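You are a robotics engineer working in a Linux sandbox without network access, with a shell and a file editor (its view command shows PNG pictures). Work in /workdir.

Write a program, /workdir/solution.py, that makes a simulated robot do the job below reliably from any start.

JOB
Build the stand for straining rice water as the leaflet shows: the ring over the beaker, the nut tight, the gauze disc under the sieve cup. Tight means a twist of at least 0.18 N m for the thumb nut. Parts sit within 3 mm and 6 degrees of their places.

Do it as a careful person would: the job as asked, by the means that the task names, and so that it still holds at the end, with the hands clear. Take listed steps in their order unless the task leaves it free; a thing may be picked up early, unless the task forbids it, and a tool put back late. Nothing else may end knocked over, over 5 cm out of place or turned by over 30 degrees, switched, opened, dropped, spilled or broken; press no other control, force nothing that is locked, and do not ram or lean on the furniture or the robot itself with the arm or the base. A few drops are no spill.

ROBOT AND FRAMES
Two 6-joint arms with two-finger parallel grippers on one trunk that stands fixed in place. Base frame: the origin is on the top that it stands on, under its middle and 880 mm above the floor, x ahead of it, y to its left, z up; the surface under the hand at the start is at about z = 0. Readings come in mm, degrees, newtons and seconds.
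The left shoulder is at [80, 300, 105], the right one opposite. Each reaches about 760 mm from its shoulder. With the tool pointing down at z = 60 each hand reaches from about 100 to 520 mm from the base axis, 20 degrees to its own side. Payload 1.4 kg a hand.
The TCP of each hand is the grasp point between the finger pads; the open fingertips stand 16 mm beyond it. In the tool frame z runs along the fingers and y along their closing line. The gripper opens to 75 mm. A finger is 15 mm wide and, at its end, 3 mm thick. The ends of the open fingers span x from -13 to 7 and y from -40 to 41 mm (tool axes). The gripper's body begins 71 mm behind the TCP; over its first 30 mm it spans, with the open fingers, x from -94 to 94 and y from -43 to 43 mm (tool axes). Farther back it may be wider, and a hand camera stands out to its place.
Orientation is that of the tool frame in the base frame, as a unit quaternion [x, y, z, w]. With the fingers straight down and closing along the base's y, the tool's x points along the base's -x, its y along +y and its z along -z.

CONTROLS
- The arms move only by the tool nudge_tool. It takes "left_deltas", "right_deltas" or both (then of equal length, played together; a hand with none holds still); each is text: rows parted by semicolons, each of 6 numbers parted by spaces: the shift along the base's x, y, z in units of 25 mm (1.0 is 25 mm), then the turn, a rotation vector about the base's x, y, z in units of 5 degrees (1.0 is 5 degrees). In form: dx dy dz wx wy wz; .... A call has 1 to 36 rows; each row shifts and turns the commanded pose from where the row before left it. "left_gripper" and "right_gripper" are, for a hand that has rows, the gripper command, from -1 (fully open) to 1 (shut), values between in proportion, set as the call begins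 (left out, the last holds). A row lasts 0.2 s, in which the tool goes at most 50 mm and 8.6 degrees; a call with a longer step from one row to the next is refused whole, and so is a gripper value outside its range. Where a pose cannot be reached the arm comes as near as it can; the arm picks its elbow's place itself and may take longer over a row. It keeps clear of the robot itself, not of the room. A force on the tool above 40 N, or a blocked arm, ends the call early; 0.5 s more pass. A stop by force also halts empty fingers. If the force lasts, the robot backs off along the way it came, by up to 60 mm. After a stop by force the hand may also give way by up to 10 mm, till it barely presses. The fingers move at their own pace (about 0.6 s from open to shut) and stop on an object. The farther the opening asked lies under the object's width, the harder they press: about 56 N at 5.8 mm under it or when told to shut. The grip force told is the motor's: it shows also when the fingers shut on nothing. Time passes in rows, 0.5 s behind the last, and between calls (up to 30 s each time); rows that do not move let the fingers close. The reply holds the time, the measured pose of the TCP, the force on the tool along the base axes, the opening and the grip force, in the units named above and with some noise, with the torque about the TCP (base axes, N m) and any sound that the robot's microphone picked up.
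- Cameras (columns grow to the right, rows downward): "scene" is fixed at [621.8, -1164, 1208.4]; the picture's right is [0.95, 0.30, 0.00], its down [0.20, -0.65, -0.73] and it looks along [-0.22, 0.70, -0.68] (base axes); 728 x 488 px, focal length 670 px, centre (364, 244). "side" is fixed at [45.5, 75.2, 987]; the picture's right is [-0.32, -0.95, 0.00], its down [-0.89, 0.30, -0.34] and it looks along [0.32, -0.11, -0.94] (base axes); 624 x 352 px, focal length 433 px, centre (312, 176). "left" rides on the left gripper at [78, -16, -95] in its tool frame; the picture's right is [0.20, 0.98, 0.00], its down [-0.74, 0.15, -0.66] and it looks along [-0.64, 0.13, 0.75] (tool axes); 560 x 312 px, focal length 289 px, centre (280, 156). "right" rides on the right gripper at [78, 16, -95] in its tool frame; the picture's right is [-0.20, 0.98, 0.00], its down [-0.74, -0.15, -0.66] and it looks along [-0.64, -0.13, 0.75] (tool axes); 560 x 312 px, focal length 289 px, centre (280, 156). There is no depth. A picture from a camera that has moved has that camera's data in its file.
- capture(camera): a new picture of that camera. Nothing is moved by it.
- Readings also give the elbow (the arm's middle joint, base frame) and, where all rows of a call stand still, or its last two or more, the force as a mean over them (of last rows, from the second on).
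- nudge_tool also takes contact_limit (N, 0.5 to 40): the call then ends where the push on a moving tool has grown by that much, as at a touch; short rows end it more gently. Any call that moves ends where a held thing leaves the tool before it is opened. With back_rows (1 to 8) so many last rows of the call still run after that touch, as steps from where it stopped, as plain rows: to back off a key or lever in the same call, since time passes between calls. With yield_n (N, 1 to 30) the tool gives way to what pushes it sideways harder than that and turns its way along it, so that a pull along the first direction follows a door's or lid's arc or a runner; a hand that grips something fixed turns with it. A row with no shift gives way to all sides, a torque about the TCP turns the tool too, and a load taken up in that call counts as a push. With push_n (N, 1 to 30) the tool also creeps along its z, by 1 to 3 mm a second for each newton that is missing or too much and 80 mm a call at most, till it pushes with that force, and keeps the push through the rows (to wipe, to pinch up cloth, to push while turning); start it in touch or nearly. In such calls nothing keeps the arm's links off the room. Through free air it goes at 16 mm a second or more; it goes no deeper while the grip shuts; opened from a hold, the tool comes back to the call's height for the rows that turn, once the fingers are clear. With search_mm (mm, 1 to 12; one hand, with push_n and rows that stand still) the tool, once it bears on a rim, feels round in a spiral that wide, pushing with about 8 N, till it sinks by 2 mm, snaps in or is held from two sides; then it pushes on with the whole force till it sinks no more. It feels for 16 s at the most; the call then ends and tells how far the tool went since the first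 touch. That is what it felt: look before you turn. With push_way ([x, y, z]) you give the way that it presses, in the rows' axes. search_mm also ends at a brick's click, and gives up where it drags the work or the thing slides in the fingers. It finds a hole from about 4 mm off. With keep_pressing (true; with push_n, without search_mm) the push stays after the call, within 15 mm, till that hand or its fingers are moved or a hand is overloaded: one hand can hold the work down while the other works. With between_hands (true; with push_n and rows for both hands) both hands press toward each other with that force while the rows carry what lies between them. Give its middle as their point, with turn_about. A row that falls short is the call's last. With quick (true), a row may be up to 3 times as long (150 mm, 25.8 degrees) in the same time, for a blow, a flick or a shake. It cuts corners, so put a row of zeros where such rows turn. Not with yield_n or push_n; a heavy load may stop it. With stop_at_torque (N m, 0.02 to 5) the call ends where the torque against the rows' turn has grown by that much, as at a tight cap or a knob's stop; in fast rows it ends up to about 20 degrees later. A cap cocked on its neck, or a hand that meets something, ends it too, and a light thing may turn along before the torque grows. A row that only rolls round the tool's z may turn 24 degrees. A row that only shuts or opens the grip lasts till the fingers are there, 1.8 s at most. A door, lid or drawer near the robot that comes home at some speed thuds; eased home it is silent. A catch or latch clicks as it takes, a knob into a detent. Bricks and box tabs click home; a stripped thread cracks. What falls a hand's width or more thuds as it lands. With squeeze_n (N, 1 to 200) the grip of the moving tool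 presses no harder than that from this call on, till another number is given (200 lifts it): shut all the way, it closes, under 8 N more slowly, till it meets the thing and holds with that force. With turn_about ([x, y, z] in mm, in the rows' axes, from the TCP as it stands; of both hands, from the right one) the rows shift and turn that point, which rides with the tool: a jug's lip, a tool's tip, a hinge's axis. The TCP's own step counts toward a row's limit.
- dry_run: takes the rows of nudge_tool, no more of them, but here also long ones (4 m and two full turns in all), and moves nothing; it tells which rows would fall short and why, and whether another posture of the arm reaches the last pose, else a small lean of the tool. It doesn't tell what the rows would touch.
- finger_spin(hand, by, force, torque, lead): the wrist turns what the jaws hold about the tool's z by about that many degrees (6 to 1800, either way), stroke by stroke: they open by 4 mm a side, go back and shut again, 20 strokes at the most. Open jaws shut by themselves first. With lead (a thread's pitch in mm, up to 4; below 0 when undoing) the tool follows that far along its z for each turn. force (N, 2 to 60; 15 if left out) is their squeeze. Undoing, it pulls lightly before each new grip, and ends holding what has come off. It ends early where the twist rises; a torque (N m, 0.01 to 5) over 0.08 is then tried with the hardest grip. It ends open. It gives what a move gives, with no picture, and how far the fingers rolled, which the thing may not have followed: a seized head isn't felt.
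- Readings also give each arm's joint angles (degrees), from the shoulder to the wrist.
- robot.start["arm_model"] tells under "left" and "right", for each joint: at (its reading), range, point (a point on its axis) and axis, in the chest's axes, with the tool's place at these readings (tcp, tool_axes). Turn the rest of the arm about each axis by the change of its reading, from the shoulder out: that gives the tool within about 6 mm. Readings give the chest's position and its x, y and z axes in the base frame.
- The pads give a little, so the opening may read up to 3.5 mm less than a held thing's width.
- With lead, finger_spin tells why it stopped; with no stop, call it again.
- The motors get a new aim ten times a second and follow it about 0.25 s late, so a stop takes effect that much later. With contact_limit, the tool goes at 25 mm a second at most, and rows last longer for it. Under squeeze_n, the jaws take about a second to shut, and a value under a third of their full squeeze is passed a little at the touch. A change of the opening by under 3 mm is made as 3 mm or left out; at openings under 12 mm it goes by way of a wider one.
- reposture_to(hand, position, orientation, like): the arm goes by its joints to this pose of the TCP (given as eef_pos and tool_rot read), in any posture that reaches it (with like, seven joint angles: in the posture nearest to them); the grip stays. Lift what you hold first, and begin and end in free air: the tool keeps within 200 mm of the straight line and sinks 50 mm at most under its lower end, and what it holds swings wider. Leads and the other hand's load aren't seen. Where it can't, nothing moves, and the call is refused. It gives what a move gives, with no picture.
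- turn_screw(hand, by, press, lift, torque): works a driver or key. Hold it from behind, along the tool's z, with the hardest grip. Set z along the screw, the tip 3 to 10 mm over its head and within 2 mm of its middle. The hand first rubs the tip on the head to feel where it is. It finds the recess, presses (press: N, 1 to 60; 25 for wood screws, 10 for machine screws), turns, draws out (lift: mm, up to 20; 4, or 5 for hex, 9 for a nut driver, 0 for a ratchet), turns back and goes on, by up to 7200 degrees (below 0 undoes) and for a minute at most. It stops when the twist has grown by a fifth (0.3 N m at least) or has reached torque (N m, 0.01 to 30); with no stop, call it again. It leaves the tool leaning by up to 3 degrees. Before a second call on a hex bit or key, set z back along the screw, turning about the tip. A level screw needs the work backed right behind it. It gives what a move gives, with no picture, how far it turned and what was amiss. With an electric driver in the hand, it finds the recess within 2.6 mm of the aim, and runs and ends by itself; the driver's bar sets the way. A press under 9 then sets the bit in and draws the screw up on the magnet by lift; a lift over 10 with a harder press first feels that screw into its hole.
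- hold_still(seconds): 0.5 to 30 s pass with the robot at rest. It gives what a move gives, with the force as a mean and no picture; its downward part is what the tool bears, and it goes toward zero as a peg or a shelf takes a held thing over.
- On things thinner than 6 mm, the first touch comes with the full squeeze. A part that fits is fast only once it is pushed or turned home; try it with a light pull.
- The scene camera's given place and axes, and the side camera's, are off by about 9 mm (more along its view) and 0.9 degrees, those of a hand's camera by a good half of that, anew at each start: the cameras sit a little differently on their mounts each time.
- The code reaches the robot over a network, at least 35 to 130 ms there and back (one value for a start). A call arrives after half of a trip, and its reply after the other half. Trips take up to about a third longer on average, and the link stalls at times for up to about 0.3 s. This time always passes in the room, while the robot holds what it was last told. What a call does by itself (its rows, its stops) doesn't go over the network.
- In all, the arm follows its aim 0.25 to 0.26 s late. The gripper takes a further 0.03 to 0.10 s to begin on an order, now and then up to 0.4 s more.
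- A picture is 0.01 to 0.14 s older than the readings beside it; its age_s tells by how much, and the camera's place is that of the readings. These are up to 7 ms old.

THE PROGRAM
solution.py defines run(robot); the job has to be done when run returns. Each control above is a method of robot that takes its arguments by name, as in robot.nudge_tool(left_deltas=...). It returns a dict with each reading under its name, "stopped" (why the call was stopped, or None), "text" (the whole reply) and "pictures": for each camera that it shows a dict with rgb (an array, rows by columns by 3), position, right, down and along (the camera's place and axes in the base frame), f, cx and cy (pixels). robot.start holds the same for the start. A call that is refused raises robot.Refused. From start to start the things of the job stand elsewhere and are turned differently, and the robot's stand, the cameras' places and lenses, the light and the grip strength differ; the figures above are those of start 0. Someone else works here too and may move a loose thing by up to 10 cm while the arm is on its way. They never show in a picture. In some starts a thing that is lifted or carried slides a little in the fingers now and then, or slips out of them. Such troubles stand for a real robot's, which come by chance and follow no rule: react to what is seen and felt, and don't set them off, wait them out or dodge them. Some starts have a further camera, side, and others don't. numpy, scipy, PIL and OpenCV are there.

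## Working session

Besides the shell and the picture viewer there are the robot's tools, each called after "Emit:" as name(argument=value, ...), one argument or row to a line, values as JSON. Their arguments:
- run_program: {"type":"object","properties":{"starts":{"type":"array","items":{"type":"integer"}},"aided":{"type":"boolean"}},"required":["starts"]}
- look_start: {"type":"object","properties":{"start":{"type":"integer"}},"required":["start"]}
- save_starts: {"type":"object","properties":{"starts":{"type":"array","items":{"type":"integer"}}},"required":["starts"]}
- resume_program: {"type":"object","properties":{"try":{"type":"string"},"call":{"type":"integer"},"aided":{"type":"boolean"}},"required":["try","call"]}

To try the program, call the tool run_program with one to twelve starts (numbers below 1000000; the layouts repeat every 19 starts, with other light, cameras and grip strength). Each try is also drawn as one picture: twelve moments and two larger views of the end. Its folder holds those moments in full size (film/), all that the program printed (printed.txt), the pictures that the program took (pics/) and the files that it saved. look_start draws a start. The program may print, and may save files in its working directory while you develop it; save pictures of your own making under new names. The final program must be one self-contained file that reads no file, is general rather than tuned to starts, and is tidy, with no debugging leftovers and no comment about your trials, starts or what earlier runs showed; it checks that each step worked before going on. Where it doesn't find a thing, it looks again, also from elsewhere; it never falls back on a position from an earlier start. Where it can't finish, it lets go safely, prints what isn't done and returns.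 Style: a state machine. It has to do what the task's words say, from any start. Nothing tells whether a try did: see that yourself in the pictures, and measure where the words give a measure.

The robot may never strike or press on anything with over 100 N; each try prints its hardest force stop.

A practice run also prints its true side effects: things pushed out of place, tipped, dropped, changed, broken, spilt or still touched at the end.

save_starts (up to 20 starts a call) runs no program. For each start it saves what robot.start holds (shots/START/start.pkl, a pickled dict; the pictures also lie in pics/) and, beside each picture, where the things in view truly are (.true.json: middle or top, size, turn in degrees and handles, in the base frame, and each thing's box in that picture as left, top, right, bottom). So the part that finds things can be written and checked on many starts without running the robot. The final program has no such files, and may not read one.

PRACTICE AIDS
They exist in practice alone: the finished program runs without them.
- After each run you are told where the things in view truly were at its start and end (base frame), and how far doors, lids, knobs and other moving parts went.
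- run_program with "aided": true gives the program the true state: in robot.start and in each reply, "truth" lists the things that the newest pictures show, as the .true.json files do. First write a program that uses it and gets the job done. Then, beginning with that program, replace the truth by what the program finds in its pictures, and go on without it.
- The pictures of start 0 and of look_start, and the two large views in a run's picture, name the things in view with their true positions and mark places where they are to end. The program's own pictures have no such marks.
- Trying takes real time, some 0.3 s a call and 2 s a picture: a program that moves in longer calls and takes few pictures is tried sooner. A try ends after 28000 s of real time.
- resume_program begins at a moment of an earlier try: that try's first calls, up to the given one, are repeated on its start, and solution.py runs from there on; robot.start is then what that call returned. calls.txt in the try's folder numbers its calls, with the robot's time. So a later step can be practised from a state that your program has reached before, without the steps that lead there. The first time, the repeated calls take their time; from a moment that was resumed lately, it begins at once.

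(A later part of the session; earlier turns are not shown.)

```bash
cd /workdir && ls && wc -l src/* && ./S 024 | head -150
```

```text
L
S
build.py
dev
pics
runs
shots
solution.py
src
start0
tools_sum.py
v
   230 src/10_geometry.py
   193 src/20_things.py
   230 src/30_arm.py
   162 src/40_view.py
   297 src/45_eyes.py
   266 src/50_plan.py
   226 src/60_move.py
   475 src/70_job.py
  2079 total
# 024_start11 post: no way to grip and place it | post: slid in the fingers | beaker: no free way for the right arm | beaker: the right arm fell short | ring: the right arm fell short | nut: no free way for the left arm | The stand is built. | calls 631 pictures 127 cpu 174
   4 SEEK; 10 RECOVER; 10 SEEK; 34 RECOVER; 68 post[1.5 0.9 0.2 0.3]; 72 RECOVER; 80 RECOVER; 118 beaker[0.7 0.3 0.3 0]; 125 RECOVER; 142 SET_DOWN; 201 ring[0.4 0.3 1.8 0.7]; 218 RECOVER; 447 nut[0.6 0.8 0.6 0]; 490 cone[0.5 0.4 0.1 0]; 533 disc[1 0.9 0.6 0]; 580 cup[0.5 0.2 0.3 0.1]; 618 lid[0.6 0.7 0.2 0]
# 024_start3 cup: no free way for the left arm | The stand is built. | calls 624 pictures 123 cpu 136
   50 post[0.3 0.2 0.3 0.1]; 93 beaker[0.9 0.3 0.3 0]; 142 ring[0.5 0.1 1.4 0.6]; 394 nut[0.2 0.8 0.3 0]; 446 cone[0.5 0.3 0.5 0]; 493 disc[1.1 0.1 1.6 0]; 512 SET_DOWN; 541 RECOVER; 566 cup[0.9 0.6 0.5 0.5]; 609 lid[1.1 0.3 0.6 0]
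# 024_start4 nut: no way to grip and place it | cup: no free way for the right arm | cup: the right arm fell short | cup: the right arm fell short | cup: the right arm fell short | cup: the right arm fell short | cup: the right arm fell short | cup: the right arm fell short | cup: the right arm fell short | cup: the right arm fell short | cup: the right arm fell short | Not done: cup, lid | calls 700 pictures 129 cpu 185
   4 SEEK; 50 post[0.3 0.1 0.2 1.3]; 69 SET_DOWN; 128 beaker[0.8 0.4 0 0]; 196 ring[0.3 0.1 1.3 0.8]; 203 SEEK; 208 RECOVER; 208 SEEK; 514 nut[0.5 0.8 0.5 0]; 563 cone[0.4 0.3 0.5 0]; 615 disc[1.7 0.5 0.5 0]; 632 RECOVER; 639 RECOVER; 644 RECOVER; 649 RECOVER; 654 RECOVER; 659 REFUSED reposture_to it found no way there; nothing moved; 659 RECOVER; 665 RECOVER; 670 RECOVER; 675 RECOVER; 680 RECOVER; 684 SET_DOWN
# 024_start5 beaker: the right arm fell short | beaker: the right arm fell short | beaker: no free way for the right arm | beaker: the right arm fell short | cup: the right arm fell short | cup: the right arm fell short | cup: the right arm fell short | cup: the right arm fell short | cup: the right arm fell short | cup: the right arm fell short | cup: the right arm fell short | cup: the right arm fell short | cup: the right arm fell short | cup: the right arm fell short | cup: the right arm fell short | cup: the right arm fell short | Not done: cup, lid | calls 541 pictures 108 cpu 125
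   4 SEEK; 54 post[0.2 0 0.3 1.1]; 64 REFUSED reposture_to it found no way there; nothing moved; 66 REFUSED reposture_to it found no way there; nothing moved; 66 RECOVER; 67 REFUSED reposture_to it found no way there; nothing moved; 69 REFUSED reposture_to it found no way there; nothing moved; 69 RECOVER; 69 RECOVER; 70 REFUSED reposture_to it found no way there; nothing moved; 72 REFUSED reposture_to it found no way there; nothing moved; 72 RECOVER; 73 REFUSED reposture_to it found no way there; nothing moved; 110 beaker[1.1 0.4 0.2 0]; 161 ring[0.3 0.4 1.3 0.5]; 391 nut[0.5 0.4 0.7 0]; 435 cone[0.1 0.4 0.5 0]; 480 disc[1.1 0.9 0.6 0]; 500 RECOVER; 505 RECOVER; 508 RECOVER; 511 RECOVER; 514 RECOVER; 517 RECOVER; 520 RECOVER; 523 RECOVER; 526 RECOVER; 529 RECOVER; 532 RECOVER; 535 ABANDON
# 024_start7 The stand is built. | calls 620 pictures 121 cpu 125
   51 post[1.2 0.2 0.3 3.4]; 96 beaker[0.7 0.5 0.1 0]; 144 ring[0.4 0.3 1.5 0.4]; 392 nut[0.2 0.5 0.3 0]; 439 cone[0.6 0.1 0.2 0]; 494 disc[1.1 0.4 1.1 0]; 515 SET_DOWN; 567 cup[0.5 0 0.1 0.4]; 607 lid[0.8 0.8 0.3 0]
# 024_start9 disc: stopped in row 18 (right hand): the held thing left the tool; the commanded pose is now the measured one | cup: no free way for the right arm | The stand is built. | calls 657 pictures 131 cpu 159
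   4 SEEK; 67 post[0.5 0.4 0.2 0.1]; 109 beaker[1 0.4 0.3 0]; 166 ring[0.7 0.3 1.3 0.1]; 407 nut[0.3 0.7 0.3 0]; 459 cone[1.1 0 0.3 0]; 478 STOPPED stopped in row 18 (right hand): the held thing left the tool; the commanded pose is now the measured one; 478 SOUND heard: thud; 479 RECOVER; 482 SEEK; 527 disc[0.9 0.3 1.2 0]; 547 RECOVER; 553 SET_DOWN; 599 cup[1.3 0.6 0.4 0.3]; 642 lid[0.8 0.2 0.7 0]
```

```bash
cd /workdir && cat src/30_arm.py
```

```text
# -------------------------------------------------------------------------------------------------------- arms

# how far a command leads a joint that slides down or up its range, and what each degree of the shoulder's lean adds
FRICTION = np.array([(.7, 1.15, 1.3, 1.45, 1, 1.05), (.55, 1.1, .9, 1.15, .8, .85)])
LOADING = np.array([0, .018, .004, 0, 0, 0])
STIFFNESS = np.array([80, 80, 80, 10, 10, 10]) * RAD      # N m a degree
PLAY, PLAY_WIDTH = np.array([.2, .03, .03, .05, .18, .1]), np.array([.22, 1, 1, 1, .7, .8])
WIDEST = 75
ELBOW = 30, 132         # straighter, the arm has no reach to spare; bent farther, the hand would meet its own arm


class Chain:
    """Kinematics of an arm in the base frame, for one posture or many."""

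    def __init__(self, model, chest):
        self.live = [i for i, (low, high) in enumerate(model['range']) if high > low]
        self.zero = np.array(model['at'])[self.live]
        self.low, self.high = np.array(model['range'])[self.live].T
        self.low[2], self.high[2] = ELBOW
        self.points = place(chest, np.array(model['point'])[self.live])
        self.axes = unit(np.array(model['axis'])[self.live]) @ axes(chest).T
        self.end = chest @ pose(model['tcp'], Rotation.from_matrix(np.transpose(model['tool_axes'])).as_matrix())

    def links(self, joints):
        R = turn(self.axes * (joints - self.zero)[..., None])
        links = pose(self.points - (R @ self.points[..., None])[..., 0], R)
        for i in range(1, 6):
            links[..., i, :, :] = links[..., i - 1, :, :] @ links[..., i, :, :]
        return links

    def tool(self, joints):
        return self.links(joints)[..., -1, :, :] @ self.end

    def jacobian(self, joints, point=None):
        """The tool's pose, and the shift of a point on it and its turn for one degree of each joint."""
        links = self.links(joints)
        tool = links[..., -1, :, :] @ self.end
        spins = (axes(links) @ self.axes[..., None])[..., 0]
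        pivots = (axes(links) @ self.points[..., None])[..., 0] + origin(links)
        levers = (origin(tool) if point is None else point)[..., None, :] - pivots
        return tool, np.swapaxes(np.concatenate([np.cross(spins, levers) * RAD, spins], -1), -1, -2)

    def solve(self, goals, start=None, leeway=30):
        """Joint angles nearest to tool poses, and by how many degrees they keep within the joints' limits."""
        joints = np.broadcast_to(self.zero if start is None else start, goals.shape[:-2] + (6,)).copy()
        weights, low, high = np.array([1, 1, 1, 3, 3, 3.]), self.low - leeway, self.high + leeway
        for _ in range(30):
            tool, J = self.jacobian(joints)
            miss, J = gap(tool, goals) * weights, J * weights[:, None]
            if abs(miss).max() < .01:
                break
            for _ in range(2 - bool(leeway)):
                Jt = np.swapaxes(J, -1, -2)
                step = np.linalg.solve(Jt @ J + .02 * np.eye(6), Jt @ miss[..., None])[..., 0]
                J = J * np.where(step > 0, joints < high, joints > low)[..., None, :]
            step *= 25 / np.maximum(abs(step).max(-1, keepdims=True), 25)
            joints = np.clip(joints + step, low, high)
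        margin = np.minimum(joints - self.low, self.high - joints).min(-1)
        return joints, np.where(norm(miss) < .5, margin, -99)


class Arm:
    """The readings of an arm and what it was last told."""

    def __init__(self, hand, start):
        self.hand = hand
        chest = pose(start['chest position'], Rotation.from_matrix(np.transpose(start['chest axes'])).as_matrix())
        self.chain = Chain(start['arm_model'][hand], chest)
        self.read(start)
        self.command = self.reading.copy()
        self.way, self.rows_sent = np.zeros(6), 0
        self.sliding, self.sticking = np.ones((2, 6)), np.full((2, 6), 1.3)

    def read(self, reply):
        """Takes the joint angles from the reply, refined by its more exact tool pose."""
        hand = self.hand
        self.pose = pose(reply[hand + '_eef_pos'], Rotation.from_quat(reply[hand + '_tool_rot']).as_matrix())
        self.posture = list(reply[hand + '_joint angles'])
        angles = np.array(self.posture)[self.chain.live]
        tool, J = self.chain.jacobian(angles)
        weights = 1 / np.array([.15, .15, .15, .07, .07, .07])
        J, miss = J * weights[:, None], gap(tool, self.pose) * weights
        self.reading = angles + np.linalg.solve(J.T @ J + np.eye(6) / .11 ** 2, J.T @ miss)
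        self.width = reply[hand + '_gripper_width']
        self.wrench = np.r_[reply[hand + '_force'], reply[hand + '_wrist_torque']]

    def preload(self):
        """The side of its backlash that each motor bears on, from -1 to 1."""
        return np.tanh((self.command - self.reading) / PLAY_WIDTH)

    def lead(self, factors=1, joints=None):
        """The friction of each joint along its present way, times the factors that were learnt for that way."""
        leads = (FRICTION + LOADING * (self.reading if joints is None else joints)[1]) * factors
        return self.way * np.where(self.way > 0, leads[1], leads[0])

    def rows(self, commands):
        """The joint commands as rows for nudge_tool, each with the command that it ends on."""
        rows, last = [], self.command
        for command in np.clip(commands, self.chain.low + .5, self.chain.high - .5):
            step = gap(*self.chain.tool(np.array([last, command])))
            count = int(max(norm(step[:3]) / 45, norm(step[3:]) / 7.8)) + 1
            joints = np.linspace(last, command, count + 1)
            tools = self.chain.tool(joints)
            for step, end in zip(gap(tools[:-1], tools[1:]) / [25, 25, 25, 5, 5, 5], joints[1:]):
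                rows.append((' '.join(f'{value:.5f}' for value in step), end))
            last = command
        return rows


# ------------------------------------------------------------------------------------------------------ belief

class Belief:
    """Gaussian estimate of the robot's place, the arms' and cameras' errors and the parts' poses.

    Each variable has six numbers. A pose comes with its sensitivity: its twist for a change of the variables.
    The pose of a held part is kept relative to the tool.
    """
    SLACK = np.array([.1, .15, .18, .25, .18, .12])

    def __init__(self, arms, start):
        self.arms = arms
        names = ['base', *itertools.product(HANDS, ('offset', 'slack', 'play', 'mount')), *PARTS]
        self.slots = {name: slice(6 * i, 6 * i + 6) for i, name in enumerate(names)}
        self.size = 6 * len(names)
        self.values, self.covariance, self.holders = {}, np.zeros((self.size, self.size)), {}
        self.seen_at = {hand: arm.reading for hand, arm in arms.items()}
        for hand, arm in arms.items():
            self.reset((hand, 'offset'), np.zeros(6), [1, 1, 1.5, 2.5, 2.5, 2.5])
            self.reset((hand, 'slack'), np.zeros(6), self.SLACK)
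            self.reset((hand, 'play'), PLAY.copy(), [.1, .06, .08, .15, .12, .1])
            mount = inverse(arm.pose) @ View(start['pictures'][hand]).pose
            self.reset((hand, 'mount'), mount, [4, 4, 5, .5, .5, .5])

    def __contains__(self, name):
        return name in self.values or name in FIXTURES

    def reset(self, name, value, spread):
        slot = self.slots[name]
        self.values[name], self.covariance[slot], self.covariance[:, slot] = value, 0, 0
        self.widen(name, spread)

    def widen(self, name, spread):
        self.covariance[self.slots[name], self.slots[name]] += np.diag(np.square(spread))

    def sway(self, names, pivot, spread):
        """Allows for parts to have turned together about a point."""
        modes = np.zeros((self.size, 3))
        for name in names:
            modes[self.slots[name]] = np.vstack([-skew(origin(self.values[name]) - pivot) * RAD, np.eye(3)])
        self.covariance += modes @ modes.T * spread ** 2

    def forget(self, name):
        self.reset(name, None, np.zeros(6))
        del self.values[name]
        self.holders.pop(name, None)

    def shift(self, step):
        for name, value in self.values.items():
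            part = step[self.slots[name]]
            self.values[name] = moved(value, part) if value.ndim == 2 else value + part

    def save(self):
        return dict(self.values), self.covariance.copy()

    def restore(self, saved):
        self.values, self.covariance = dict(saved[0]), saved[1].copy()

    @contextlib.contextmanager
    def supposing(self, poses):
        """Takes parts to stand at other poses for a while."""
        values, self.values = self.values, {**self.values, **dict(poses)}
        try:
            yield
        finally:
            self.values = values

    def drift(self, hand):
        """Lets the posture-bound share of an arm's error fade and renew as far as the arm has moved."""
        travel = abs(self.arms[hand].reading - self.seen_at[hand])
        self.seen_at[hand] = self.arms[hand].reading
        keep, slot = np.exp(-(travel + travel.max()) / 120), self.slots[hand, 'slack']
        self.values[hand, 'slack'] = self.values[hand, 'slack'] * keep
        self.covariance[slot] *= keep[:, None]
        self.covariance[:, slot] *= keep
        self.widen((hand, 'slack'), self.SLACK * np.sqrt(1 - keep ** 2) + .05 * ramp(travel, 0, .3))

    def bias(self, hand):
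        return self.values[hand, 'offset'] + self.values[hand, 'slack']

    def joints(self, hand):
        arm = self.arms[hand]
        return arm.reading + self.bias(hand) - self.values[hand, 'play'] * arm.preload()

    def link(self, name, parent=None):
        outer, sensitivity = parent or (np.eye(4), np.zeros((6, self.size)))
        T, own = outer @ self.values[name], np.zeros((6, self.size))
        R = axes(outer)
        own[:, self.slots[name]] = np.block([[R, skew(origin(T)) @ R * RAD], [np.zeros((3, 3)), R * RAD]])
        return T, sensitivity + own

    def tool(self, hand):
        arm, (base, sensitivity) = self.arms[hand], self.link('base')
        tool, J = arm.chain.jacobian(self.joints(hand), origin(inverse(base)))
        J = np.vstack([axes(base) @ J[:3], axes(base) @ J[3:] * RAD])
        for kind, factor in (('offset', 1), ('slack', 1), ('play', -arm.preload())):
            sensitivity[:, self.slots[hand, kind]] = J * factor
        return base @ tool, sensitivity

    def camera(self, hand):
        return self.link((hand, 'mount'), self.tool(hand))

    def body(self, name):
        if name in FIXTURES:
            return FIXTURES[name].home, np.zeros((6, self.size))
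        if name in HANDS:
            return self.tool(name)
        return self.link(name, self.tool(self.holders[name]) if name in self.holders else None)

    def pose(self, name):
        return self.body(name)[0]

    def attach(self, name, hand):
        self.reset(name, inverse(self.pose(hand)) @ self.pose(name), [1.5, 1, 1.5, 2, 2, 2])
        self.holders[name] = hand

    def detach(self, name):
        self.reset(name, self.pose(name), [1.5, 1.5, 1.5, 2, 2, 2])
        del self.holders[name]
```

```bash
cd /workdir && cat src/60_move.py
```

```text
# ------------------------------------------------------------------------------------------------------ motion

def eased(count):
    """Shares of a way that start and end gently."""
    return (1 - np.cos(np.arange(1, count + 1) / count * np.pi)) / 2


class Mover:
    """Moves the arms in joint space, leading each joint by its friction."""
    SUBSETS = np.array(list(itertools.product((0, 1), repeat=6)))[1:]
    SCATTER = np.array([.08, .2, .3, .12, .08, .15])        # of the smallest step of each joint
    REST = np.array([.55, .1, .05, .3, .55, .55])           # share of the lead that keeps a joint still

    def __init__(self, robot, arms, belief, planner):
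        self.robot, self.arms, self.belief, self.planner = robot, arms, belief, planner

    def read(self, reply):
        for arm in self.arms.values():
            arm.read(reply)

    def command(self, hand, T):
        """Sets the commanded pose anew, in the base frame."""
        arm = self.arms[hand]
        self.read(self.robot.reposture_to(hand=hand, position=origin(T).tolist(), like=arm.posture,
                                          orientation=Rotation.from_matrix(axes(T)).as_quat().tolist()))
        arm.command, arm.rows_sent = arm.chain.solve(T, arm.reading)[0], 0

    def anchor(self, hand):
        """Takes up the command again from where the tool is, after the robot has changed it."""
        arm = self.arms[hand]
        arm.command = arm.reading.copy()
        with contextlib.suppress(self.robot.Refused):
            self.command(hand, arm.pose)
        arm.way = np.sign(arm.command - arm.reading)

    def refresh(self, hand):
        """Gives the command anew as a pose, so that the errors of many rows don't add up."""
        if self.arms[hand].rows_sent > 10:
            with contextlib.suppress(self.robot.Refused):
                self.command(hand, self.arms[hand].chain.tool(self.holding_still(hand)))

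    def send(self, hand, commands, **options):
        arm = self.arms[hand]
        rows = arm.rows(commands)
        for first in range(0, len(rows), 36):
            texts, ends = zip(*rows[first:first + 36])
            reply = self.robot.nudge_tool(**{hand + '_deltas': '; '.join(texts)}, **options)
            arm.command, arm.rows_sent = ends[-1], arm.rows_sent + len(ends)
            self.read(reply)
            if reply['stopped'] or 'out of reach' in reply['text']:
                self.anchor(hand)
                if 'stop_at_torque' in options and 'torque' in (reply['stopped'] or ''):
                    raise Resistance
                if reply['stopped']:
                    raise Setback(reply['stopped'])
                raise NoWay(f'the {hand} arm fell short')

    def holding_still(self, hand, share=REST):
        arm = self.arms[hand]
        return self.belief.joints(hand) - self.belief.bias(hand) + share * arm.lead(arm.sliding)

    def jaws(self, hand, opening, squeeze=None):
        """Opens the fingers so far, or shuts them with that squeeze, with the arm's joints at rest."""
        options = {hand + '_gripper': float(1 - 2 * opening / WIDEST)}
        if squeeze:
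            options['squeeze_n'] = squeeze
        if abs(self.holding_still(hand) - self.arms[hand].command).max() > 1:
            self.send(hand, [self.holding_still(hand)] * 2)
        self.send(hand, [self.arms[hand].command], **options)

    def effort(self, hand, joints, point, forces):
        """How far the commands must lead the joints for forces at a point of the tool."""
        base, chain = self.belief.values['base'], self.arms[hand].chain
        J = axes(base) @ chain.jacobian(joints, place(chain.tool(joints), point))[1][:3]
        return forces @ J / RAD / 1000 / STIFFNESS

    def follow(self, hand, path, free=True, force=0, **options):
        """Goes along true postures; in free air it learns the joints' friction from where they end."""
        arm, bias = self.arms[hand], self.belief.bias(hand)
        if free:
            self.refresh(hand)
        anchor = turning = self.belief.joints(hand)
        commands = []
        for i, joints in enumerate(path):
            ahead = path[min(i + 1, len(path) - 1)] - anchor
            way = np.where(abs(ahead) > .12, np.sign(ahead), arm.way)
            turning, arm.way = np.where(way != arm.way, anchor, turning), way
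            starting = (abs(anchor - turning) < .3) & (abs(path[-1] - turning) > .3) & (i < len(path) - 1)
            anchor = np.where((joints - anchor) * way > 0, joints, anchor)
            lead = arm.lead(arm.sliding * np.where(starting, arm.sticking, 1), joints)
            lead *= np.where(abs(path - turning).max(0) > .12, 1, self.REST)
            commands.append(anchor - bias + lead + self.effort(hand, joints, (0, 0, 0), -force * Z))
        self.send(hand, commands, **options)
        lags = arm.command + bias - self.belief.joints(hand)
        if free and abs(lags).max() > 5:
            self.anchor(hand)
            raise Setback(f'the {hand} arm is held up')
        for j in np.flatnonzero(free & (abs(anchor - turning) > 1.5)):
            side = int(arm.way[j] > 0)
            arm.sliding[side, j] += .3 * (np.clip(lags[j] / arm.lead()[j], .4, 2.2) - arm.sliding[side, j])

    def travel(self, hand, goal, pace=24):
        """Goes to a posture by a free way, at about that many mm a row."""
        corners = self.planner.route(hand, goal)
        lengths = np.r_[0, np.cumsum(norm(np.diff(corners, axis=0) * [6, 6, 5, 4, 4, 4]))]
        marks = eased(int(lengths[-1] / pace) + 3) * lengths[-1]
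        self.follow(hand, np.array([np.interp(marks, lengths, column) for column in corners.T]).T)

    def visit(self, hand, postures):
        """Goes to the first of the postures that there is a free way to; tells whether there is one."""
        for joints in postures:
            with contextlib.suppress(NoWay):
                self.travel(hand, joints)
                return True
        return False

    def reach(self, hand, goal, pace=24):
        joints, margin = self.planner.solve(hand, goal)
        if margin < 1:
            raise Setback(f'out of the {hand} arm\'s reach')
        self.travel(hand, joints, pace)

    def glide(self, hand, poses, **options):
        """Goes through tool poses, or as near to them as the joints' limits allow."""
        self.follow(hand, self.planner.solve(hand, poses, self.belief.joints(hand), 0)[0], **options)

    def line(self, hand, goal, pace=6, free=True):
        """Moves the tool straight to a pose."""
        tool = self.belief.pose(hand)
        step = gap(tool, goal)
        shares = eased(int(max(norm(step[:3]), 3 * norm(step[3:])) / pace) + 3)
        self.glide(hand, moved(tool, np.outer(shares, step)), free=free)

    def swing(self, hand, centre, angle, goal=None, pace=8, **options):
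        """Turns the tool about the upright through a point, blending into the goal if there is one."""
        shares = eased(int(abs(angle) / pace) + 2)
        turns = yawed(angle * shares, centre) @ pose(-centre)
        tool = self.belief.pose(hand)
        step = np.zeros(6) if goal is None else gap(tool, inverse(turns[-1]) @ goal)
        self.glide(hand, turns @ moved(tool, np.outer(shares, step)), **options)

    def jacobian(self, hand, key):
        """Shift of a point of the tool, and the tool's turn, for one degree of each joint."""
        base, chain, joints = self.belief.values['base'], self.arms[hand].chain, self.belief.joints(hand)
        J = chain.jacobian(joints, place(chain.tool(joints), key))[1]
        return np.vstack([axes(base) @ J[:3], axes(base) @ J[3:]])

    def miss(self, hand, goal, key):
        """The step that brings a point of the tool, and the tool's axes, to where they are at the goal."""
        tool = self.belief.pose(hand)
        return np.r_[place(goal, key) - place(tool, key), gap(tool, goal)[3:]]

    def trim(self, hand, goal, key, weights, rounds=8):
        """Steps the fewest joints till each weighted miss is under 1; key is the tool's point that counts."""
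        arm = self.arms[hand]
        for _ in range(rounds):
            before, miss = self.belief.joints(hand), weights @ self.miss(hand, goal, key)
            if abs(miss).max() < 1:
                return True
            self.refresh(hand)
            J = weights @ self.jacobian(hand, key) * self.SUBSETS[:, None]
            Jt = np.swapaxes(J, 1, 2)
            steps = np.linalg.solve(Jt @ J + .1 * np.eye(6), (Jt @ miss)[..., None])[..., 0]
            scatter = (norm(Jt) * (self.SCATTER + .2 * np.minimum(abs(steps), 1))) ** 2
            step = steps[np.argmin(norm((J @ steps[..., None])[..., 0] - miss) ** 2 + .5 * scatter.sum(1))]
            active, large = abs(step) > .02, abs(step) > .7
            arm.way = np.where(active, np.sign(step), arm.way)
            rest, slide = self.holding_still(hand), self.holding_still(hand, 1) + step
            kick = self.holding_still(hand, 0) + arm.lead(arm.sliding * arm.sticking) + np.where(large, step, 2 * step)
            commands = [np.where(large, kick, rest), np.where(large, slide, np.where(active, kick, rest)),
                        np.where(large, slide, rest + step)]
            self.send(hand, commands + [rest + step] * int(large.any()))
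            short = (before + step - self.belief.joints(hand)) * arm.way
            for j in np.flatnonzero(active & (~large | (short > .7 * abs(step)))):
                change = np.clip(short[j], -.4, .25) + .2 * (short[j] > .7 * abs(step[j]))
                side = int(arm.way[j] > 0)
                change /= abs(arm.lead(arm.sliding)[j])
                arm.sticking[side, j] = np.clip(arm.sticking[side, j] + change, .8, 2.4)
        return abs(weights @ self.miss(hand, goal, key)).max() < 1

    def arc(self, hand, key):
        """How a point of the tool moves for each mm that the shoulder joint alone lowers it."""
        shift = self.jacobian(hand, key)[:3, 1]
        return shift / -shift[2]

    def dip(self, hand, key, depth, force):
        """Lowers the tool by the shoulder joint alone, so that the other joints' friction keeps its way exact.

        Tells whether it got that deep before the push rose to the force.
        """
        arm = self.arms[hand]
        end = self.belief.joints(hand)[1] - depth / self.jacobian(hand, key)[2, 1]
        arm.way[1] = 1
        lead = arm.lead(arm.sliding)[1]
        most = 1.35 * lead + self.effort(hand, self.belief.joints(hand), key, -force * Z)[1]
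        command = self.holding_still(hand)
        command[1] = self.holding_still(hand, .8)[1]
        for _ in range(12):
            left, here = end - self.belief.joints(hand)[1], self.holding_still(hand, 0)[1]
            if left < .1 or command[1] - here > most:
                break
            step = np.eye(6)[1] * np.clip(here + lead + left - command[1], .25, .7)
            self.send(hand, [command + step / 2, command + step])
            command = command + step
        return end - self.belief.joints(hand)[1] < .2

    def feel_in(self, hand, radius):
        """Lets the robot feel for a hole under what the hand holds."""
        self.read(self.robot.nudge_tool(**{hand + '_deltas': '0 0 0 0 0 0; 0 0 0 0 0 0'}, push_n=6,
                                        push_way=[0, 0, -1], search_mm=radius))
        self.anchor(hand)

    def press(self, hand, key, force, wiggle=0):
        """Pushes a point of the tool straight down for a moment, if asked with a sideways force that circles."""
        arm = self.arms[hand]
        forces = np.outer([.35, .7, 1, 1], -force * Z)
        if wiggle:
            forces = np.vstack([forces, np.tile(circle(wiggle, -force, 6), (2, 1)), forces[-1]])
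        sinking = np.linalg.lstsq(self.jacobian(hand, key), np.r_[-Z, 0, 0, 0], rcond=None)[0]
        arm.way = np.sign(sinking)
        start = self.holding_still(hand, ramp(abs(sinking), 0, .05))
        with contextlib.suppress(NoWay):
            self.send(hand, start + self.effort(hand, self.belief.joints(hand), key, forces))
        self.send(hand, [self.holding_still(hand, .3)] * 2)
```

```bash
cd /workdir && cat src/50_plan.py
```

```text
# ---------------------------------------------------------------------------------------------------- planning

@dataclass
class Plan:
    hand: str
    grip: Grip
    hold: object        # the tool in the part's frame
    spin: float = 0     # the part's turn on its place
    stop: object = None     # where it is set down for a new grasp, if it can't go to its place at once


LIMB_BALLS = 10     # so many of an arm's spheres lie on its upper arm and forearm


def backed(tools, distance):
    """Tool poses drawn back from a grasp, half along the fingers and half upward."""
    return pose(origin(tools) + distance * unit(Z - tools[..., :3, 2]), axes(tools))


@functools.lru_cache(None)
def holds(name):
    """All the grips and tool poses, in the part's frame, at which the open gripper keeps clear of the part."""
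    found = []
    for grip in PARTS[name].grips:
        tools = grip.hold(*grid(grip.bearings, grip.pitches).T)
        balls = np.vstack([PALM_BALLS, np.pad(finger_points(grip.opening), ((0, 0), (0, 1)), constant_values=1)])
        room = np.min([solid.distance(place(tools, balls[:, :3])) - balls[:, 3] for solid in PARTS[name].bulk], (0, 2))
        found += [(grip, tool) for tool in tools[room > 0]]
    return found


class Planner:
    """Chooses grasps, viewpoints and ways that the arms can reach and that touch nothing."""

    def __init__(self, arms, belief, eyes):
        self.arms, self.belief, self.eyes = arms, belief, eyes
        self.random = np.random.default_rng(0)
        self.unknown = 0        # height up to which a part that isn't found yet may stand anywhere

    @contextlib.contextmanager
    def keeping_above(self, height):
        self.unknown = height
        try:
            yield
        finally:
            self.unknown = 0

    def solve(self, hand, goals, *options):
        return self.arms[hand].chain.solve(inverse(self.belief.values['base']) @ goals, *options)

    def tools(self, hand, joints):
        return self.belief.values['base'] @ self.arms[hand].chain.tool(joints)

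    def balls(self, hand, joints, openings, load=True):
        """Centres and radii of spheres that cover an arm, its fingers and what it holds."""
        chain = self.arms[hand].chain
        links = self.belief.values['base'] @ chain.links(joints)
        shoulder, elbow, wrist, side = chain.points[1:5]
        limbs = [(1, np.linspace(shoulder, elbow, 5)[1:], 48), (2, np.linspace(elbow, wrist, 7)[1:], 52),
                 (3, side[None], 44)]
        points = [finger_points(*openings)]
        for name, holder in self.belief.holders.items():
            if load and holder == hand:
                points.append(place(self.belief.values[name], PARTS[name].mesh.samples))
        points = np.vstack(points)
        centres = [place(links[..., i, :, :], middles) for i, middles, _ in limbs]
        centres.append(place(links[..., 5, :, :] @ chain.end, np.vstack([PALM_BALLS[:, :3], points])))
        radii = [np.full(len(middles), radius) for _, middles, radius in limbs] + [PALM_BALLS[:, 3], 0 * points[:, 0]]
        return np.concatenate(centres, -2), np.concatenate(radii)

    def from_own_arm(self, hand, joints, points):
        """How far points keep from the upper arm and the shoulder's stand."""
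        chain, base = self.arms[hand].chain, self.belief.values['base']
        shoulder, elbow = np.moveaxis(place(base @ chain.links(joints)[..., 1, :, :], chain.points[1:3]), -2, 0)
        offsets, bone = points - shoulder[..., None, :], (elbow - shoulder)[..., None, :]
        shares = np.clip((offsets * bone).sum(-1) / (bone ** 2).sum(-1), 0, 1)
        stand = rod(68, 0, 130, place(base, chain.points[0])[:2])
        return np.minimum(norm(offsets - shares[..., None] * bone) - 44, stand.distance(points))

    def obstacles(self, skip=()):
        solids = [([solid], T) for solid, T in SURROUNDINGS] + [([rod(45, 0, 900)], self.belief.values['base'])]
        if 'top' not in skip:
            solids.append(([Block((-999, -999, -99), (999, 999, 0)),
                            Block((-290, -290, -99), (190, 290, self.unknown))], pose()))
        solids += [(thing.bulk, self.belief.pose(name)) for name, thing in THINGS.items()
                   if name in self.belief and name not in self.belief.holders and name not in skip]
        return [(bulk, inverse(T)) for bulk, T in solids]

    def clearance(self, hand, openings=(), load=True, skip=(), alone=False, later=()):
        """Gives a function that tells how far postures of an arm keep from each of the other things.

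        Later lists postures that the other arm is to take.
        """
        obstacles, other = self.obstacles(skip), OTHER[hand]
        others, sizes = self.balls(other, np.array([self.belief.joints(other), *later]), [self.arms[other].width])
        thin = (sizes > 10) | (np.arange(len(sizes)) % 4 == 0)
        others, sizes = np.vstack(others[:, thin]), np.tile(np.maximum(sizes[thin], 6), len(others))

        def distances(joints, scale=1):
            centres, radii = self.balls(hand, joints, openings or [self.arms[hand].width], load)
            gaps = [self.from_own_arm(hand, joints, centres) + np.where(np.arange(len(radii)) < LIMB_BALLS, 999, 0)]
            for bulk, T in obstacles:
                local = centres @ axes(T).T + origin(T)
                gaps += [solid.distance(local) for solid in bulk]
            if not alone:
                squares = (centres ** 2).sum(-1)[..., None] - 2 * centres @ others.T + (others ** 2).sum(-1)
                gaps.append((np.sqrt(np.maximum(squares, 0)) - sizes).min(-1) - 15)
            return np.stack([(each - np.multiply.outer(scale, radii)).min(-1) for each in gaps], -1)
        return distances

    def route(self, hand, goal):
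        """Postures from the present one to the goal, between which the joints can move evenly."""
        chain, start, distance = self.arms[hand].chain, self.belief.joints(hand), self.clearance(hand)
        ends = np.array([start, goal])
        tips, room = origin(chain.tool(ends)), distance(ends)
        lever = np.array([7, 7, 6, 4, 3.5, 2])

        def clear(postures, wanted):
            needed = (room - 1 + .2 * norm(origin(chain.tool(postures))[:, None] - tips)[..., None]).min(1)
            return (distance(postures) >= np.minimum(needed, wanted)).all()

        def free(corners, wanted):
            return clear(np.vstack([np.linspace(a, b, int(norm((b - a) * lever) / 14) + 2)
                                    for a, b in zip(corners, corners[1:])]), wanted)

        def detour(near):
            size = self.random.uniform(.15, 1)
            joints = near + size * (self.random.normal(size=6) * [14, 14, 18, 20, 12, 12] + [0, -18, 5, -5, 0, 0])
            return np.clip(joints, chain.low + 6, chain.high - 6)

        ways = [[detour(start + self.random.uniform(.1, .9) * (goal - start))] for _ in range(150)]
        ways += [[detour(start), detour(goal)] for _ in range(250)]
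        ways = [ends] + sorted((np.array([start, *way, goal]) for way in ways),
                               key=lambda corners: norm(np.diff(corners, axis=0) * lever).sum())
        for wanted in (25, 12):
            for corners in ways:
                if clear(corners, wanted) and free(corners, wanted):
                    return corners
        raise NoWay(f'no free way for the {hand} arm')

    def strain(self, name, hand, grip, tools, rise, back=35):
        """Cost of gripping a part at each tool pose, and of coming from above or behind; infinite if it can't be."""
        marks = np.round(tools[..., :3, :] * [50, 50, 50, 1] + .123).reshape(-1, 12)
        _, first, copies = np.unique(marks, axis=0, return_index=True, return_inverse=True)
        distinct = tools.reshape(-1, 4, 4)[first]
        cost = np.full(len(distinct), np.inf)
        fit = np.flatnonzero(distinct[:, 2, 2] < -.25)
        if len(fit):
            stations = np.array([distinct, backed(distinct, back), raised(distinct, rise)])
            joints, margins = self.solve(hand, stations[:, fit])
            margin = margins.min(0)
            fit, joints, margin = fit[margin > 3], joints[:, margin > 3], margin[margin > 3]
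        if len(fit):
            room = self.clearance(hand, np.linspace(grip.width, grip.opening, 3).tolist(), False, [name], True)
            room, bare = room(joints, np.array([1, 1 - SPARE])[:, None, None]).min((1, 3))
            cost[fit] = np.where(bare > 0, np.maximum(1 - room / 6, 0) ** 2 + .3 * ramp(room, 22, 6), np.inf)
            cost[fit] += ramp(margin, 13, 3) ** 2
            cost[fit] += (abs(joints[0, :, 5]) / 120) ** 2 / 2 + (abs(joints[0, :, 4] - 90) / 60) ** 2 / 2
        return cost[copies.ravel()].reshape(tools.shape[:-2])

    def costs(self, name, plans, poses, rise):
        """Strain for each of the part's poses (rows) and each plan's hold (columns)."""
        costs = []
        for (hand, grip), group in itertools.groupby(plans, lambda plan: (plan.hand, plan.grip)):
            costs.append(self.strain(name, hand, grip, poses[:, None] @ np.array([plan.hold for plan in group]), rise))
        return np.hstack(costs)

    def stops(self, name):
        """Poses in which a part can lie free on the board."""
        part, obstacles = PARTS[name], self.obstacles([name, 'board', 'top'])

        def room(points):
            return np.min([solid.distance(place(T, points.reshape(-1, 3))).reshape(points.shape[:-1])
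                           for bulk, T in obstacles for solid in bulk], 0)
        spots = grid(range(-100, 101, 10), range(-160, 161, 10), [BOARD_TOP])
        free, poses = np.minimum(room(spots + 5 * Z), 75) - norm(spots) / 50, []
        for _ in range(3):
            spot = spots[np.argmax(free)]
            free[norm(spots - spot) < 70] = -99
            for lie, height in part.rests:
                T = pose((0, 0, height), lie)
                T[:2, 3] -= place(T, [0, 0, part.mesh.centre[2]])[:2]
                poses += list(yawed(BEARINGS if part.turnable(lie) else [0], spot) @ T)
        poses = np.array(poses)
        return poses[room(place(poses, part.mesh.samples)).min(1) > 8]

    def taking(self, name, shun=()):
        """A plan for each hold, and the cost of taking the part so from where it lies."""
        plans = [Plan(hand, grip, hold) for hand in HANDS for grip, hold in holds(name)]
        extras = [plan.grip.cost + plan.hold[2, 2] / 2 + .5 + sum(norm(gap(plan.hold, T)[3:]) < 25 for T in shun)
                  for plan in plans]
        return plans, self.costs(name, plans, self.belief.pose(name)[None], PARTS[name].draw)[0] + extras

    def plan(self, name, seat, held=None, shun=(), ahead=(), aside=False):
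        """The best way to bring a part to its seat, or to a stop on the way or aside.

        Held is the plan of a part that is in hand, and shun lists holds that have failed. Ahead tells where other
        parts will stand when it is this one's turn.
        """
        part, now = PARTS[name], self.belief.pose(name)
        plans, taking = self.taking(name, shun)
        if held:
            plans, taking = plans + [held], np.r_[taking + np.inf, 0]
        spins = np.array(part.headings if len(part.headings) else BEARINGS)
        with self.belief.supposing(ahead):
            putting = self.costs(name, plans, seat @ yawed(spins), part.stages[0])
        putting += abs(wrap(spins + heading(seat) - heading(now)))[:, None] / 400
        spins, putting = spins[np.argmin(putting, 0)], putting.min(0)
        totals = taking + putting + (np.inf if aside or ahead else 0)
        best = np.argmin(totals)
        cost, choice = totals[best], replace(plans[best], spin=spins[best], stop=None)
        stops, firsts = self.stops(name), np.argsort(taking)[:min(np.isfinite(taking).sum(), 60)]
        if cost > 2.5 and len(stops) and len(firsts):
            firsts, seconds = np.sort(firsts), np.flatnonzero(np.isfinite(putting))
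            there = taking[firsts] + self.costs(name, [plans[i] for i in firsts], stops, 30)
            onward = np.full(len(stops), 12.)
            useful = np.flatnonzero(np.isfinite(there.min(1)))
            if len(useful) and len(seconds) and not aside:
                with self.belief.supposing(ahead):
                    again = self.costs(name, [plans[i] for i in seconds], stops[useful], part.draw)
                onward[useful] = np.minimum(onward[useful], (again + putting[seconds]).min(1))
            totals = there + (onward + tilt(stops) / 90)[:, None] + 1
            stop, first = np.unravel_index(np.argmin(totals), totals.shape)
            if totals[stop, first] < cost:
                cost, choice = totals[stop, first], replace(plans[firsts[first]], stop=stops[stop])
        if not np.isfinite(cost):
            raise Setback('no way to grip and place it')
        return choice

    def sweep(self, name, hand, grip, hold):
        """The longest run of turns about the upright through which a hand can follow a round part that it holds so."""
        turns = np.arange(-150, 151, 5) - bearing(hold)
        fits = np.isfinite(self.strain(name, hand, grip, yawed(turns, origin(self.belief.pose(name))) @ hold, 6, 6))
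        runs = np.split(turns, np.flatnonzero(np.diff(fits)) + 1)[int(not fits[0])::2]
        return max(runs, key=len, default=[])

    def viewpoints(self, hand, targets, distances, hidden=(), across=None, tried=(), later=()):
        """The best postures whose camera sees the target points, if possible at right angles to the way across."""
        belief, view = self.belief, self.eyes.views[hand]
        yaw, pitch, reach = grid(range(-135, 136, 15), range(-25, 56, 10), distances).T
        cameras = pose(R=aim(yaw, pitch)) @ belief.values[hand, 'mount']
        sights = axes(cameras) @ unit(np.array([0, -.15, 1]))
        cameras = pose(targets.mean(0) - reach[:, None] * sights, axes(cameras))
        tools = cameras @ inverse(belief.values[hand, 'mount'])
        joints, margin = self.solve(hand, tools)
        fit = np.flatnonzero((margin > 5) & (origin(tools)[:, 2] > 85) & (sights[:, 2] < -.25))
        room = self.clearance(hand, [WIDEST], later=later)(joints[fit]).min(-1)
        fit, room = fit[room > 22], room[room > 22]
        scores = -reach[fit] / 500 - ramp(room, 45, 22) * .2 - abs(sights[fit, 2] + .5) * .4
        if across is not None:
            scores -= (unit(sights[fit, :2]) @ unit(across[:2])) ** 2 * .6
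        for eye in tried:
            scores -= ramp(norm(origin(cameras[fit]) - eye), 120, 0)
        bodies = sum((bodies for name, bodies in self.eyes.meshes().items() if name not in (hand, *hidden)), [])
        ranked, kept = [], view.pose
        for k in np.argsort(-scores)[:40]:
            view.pose = cameras[fit[k]]
            pixels = view.pixels(targets)
            depths = view.depths(bodies + [(finger_mesh(WIDEST), tools[fit[k]])], pixels)
            seen = view.holds(pixels, 15) & (depths > view.local(targets)[:, 2])
            landmarks = view.holds(view.pixels(place(FIXTURES['foot'].home, FIXTURES['foot'].mesh.samples)))
            ranked.append((scores[k] + 1.5 * seen.mean() + .4 * landmarks.mean(), fit[k]))
        view.pose = kept
        return [joints[k] for _, k in sorted(ranked, reverse=True)[:4]]
```

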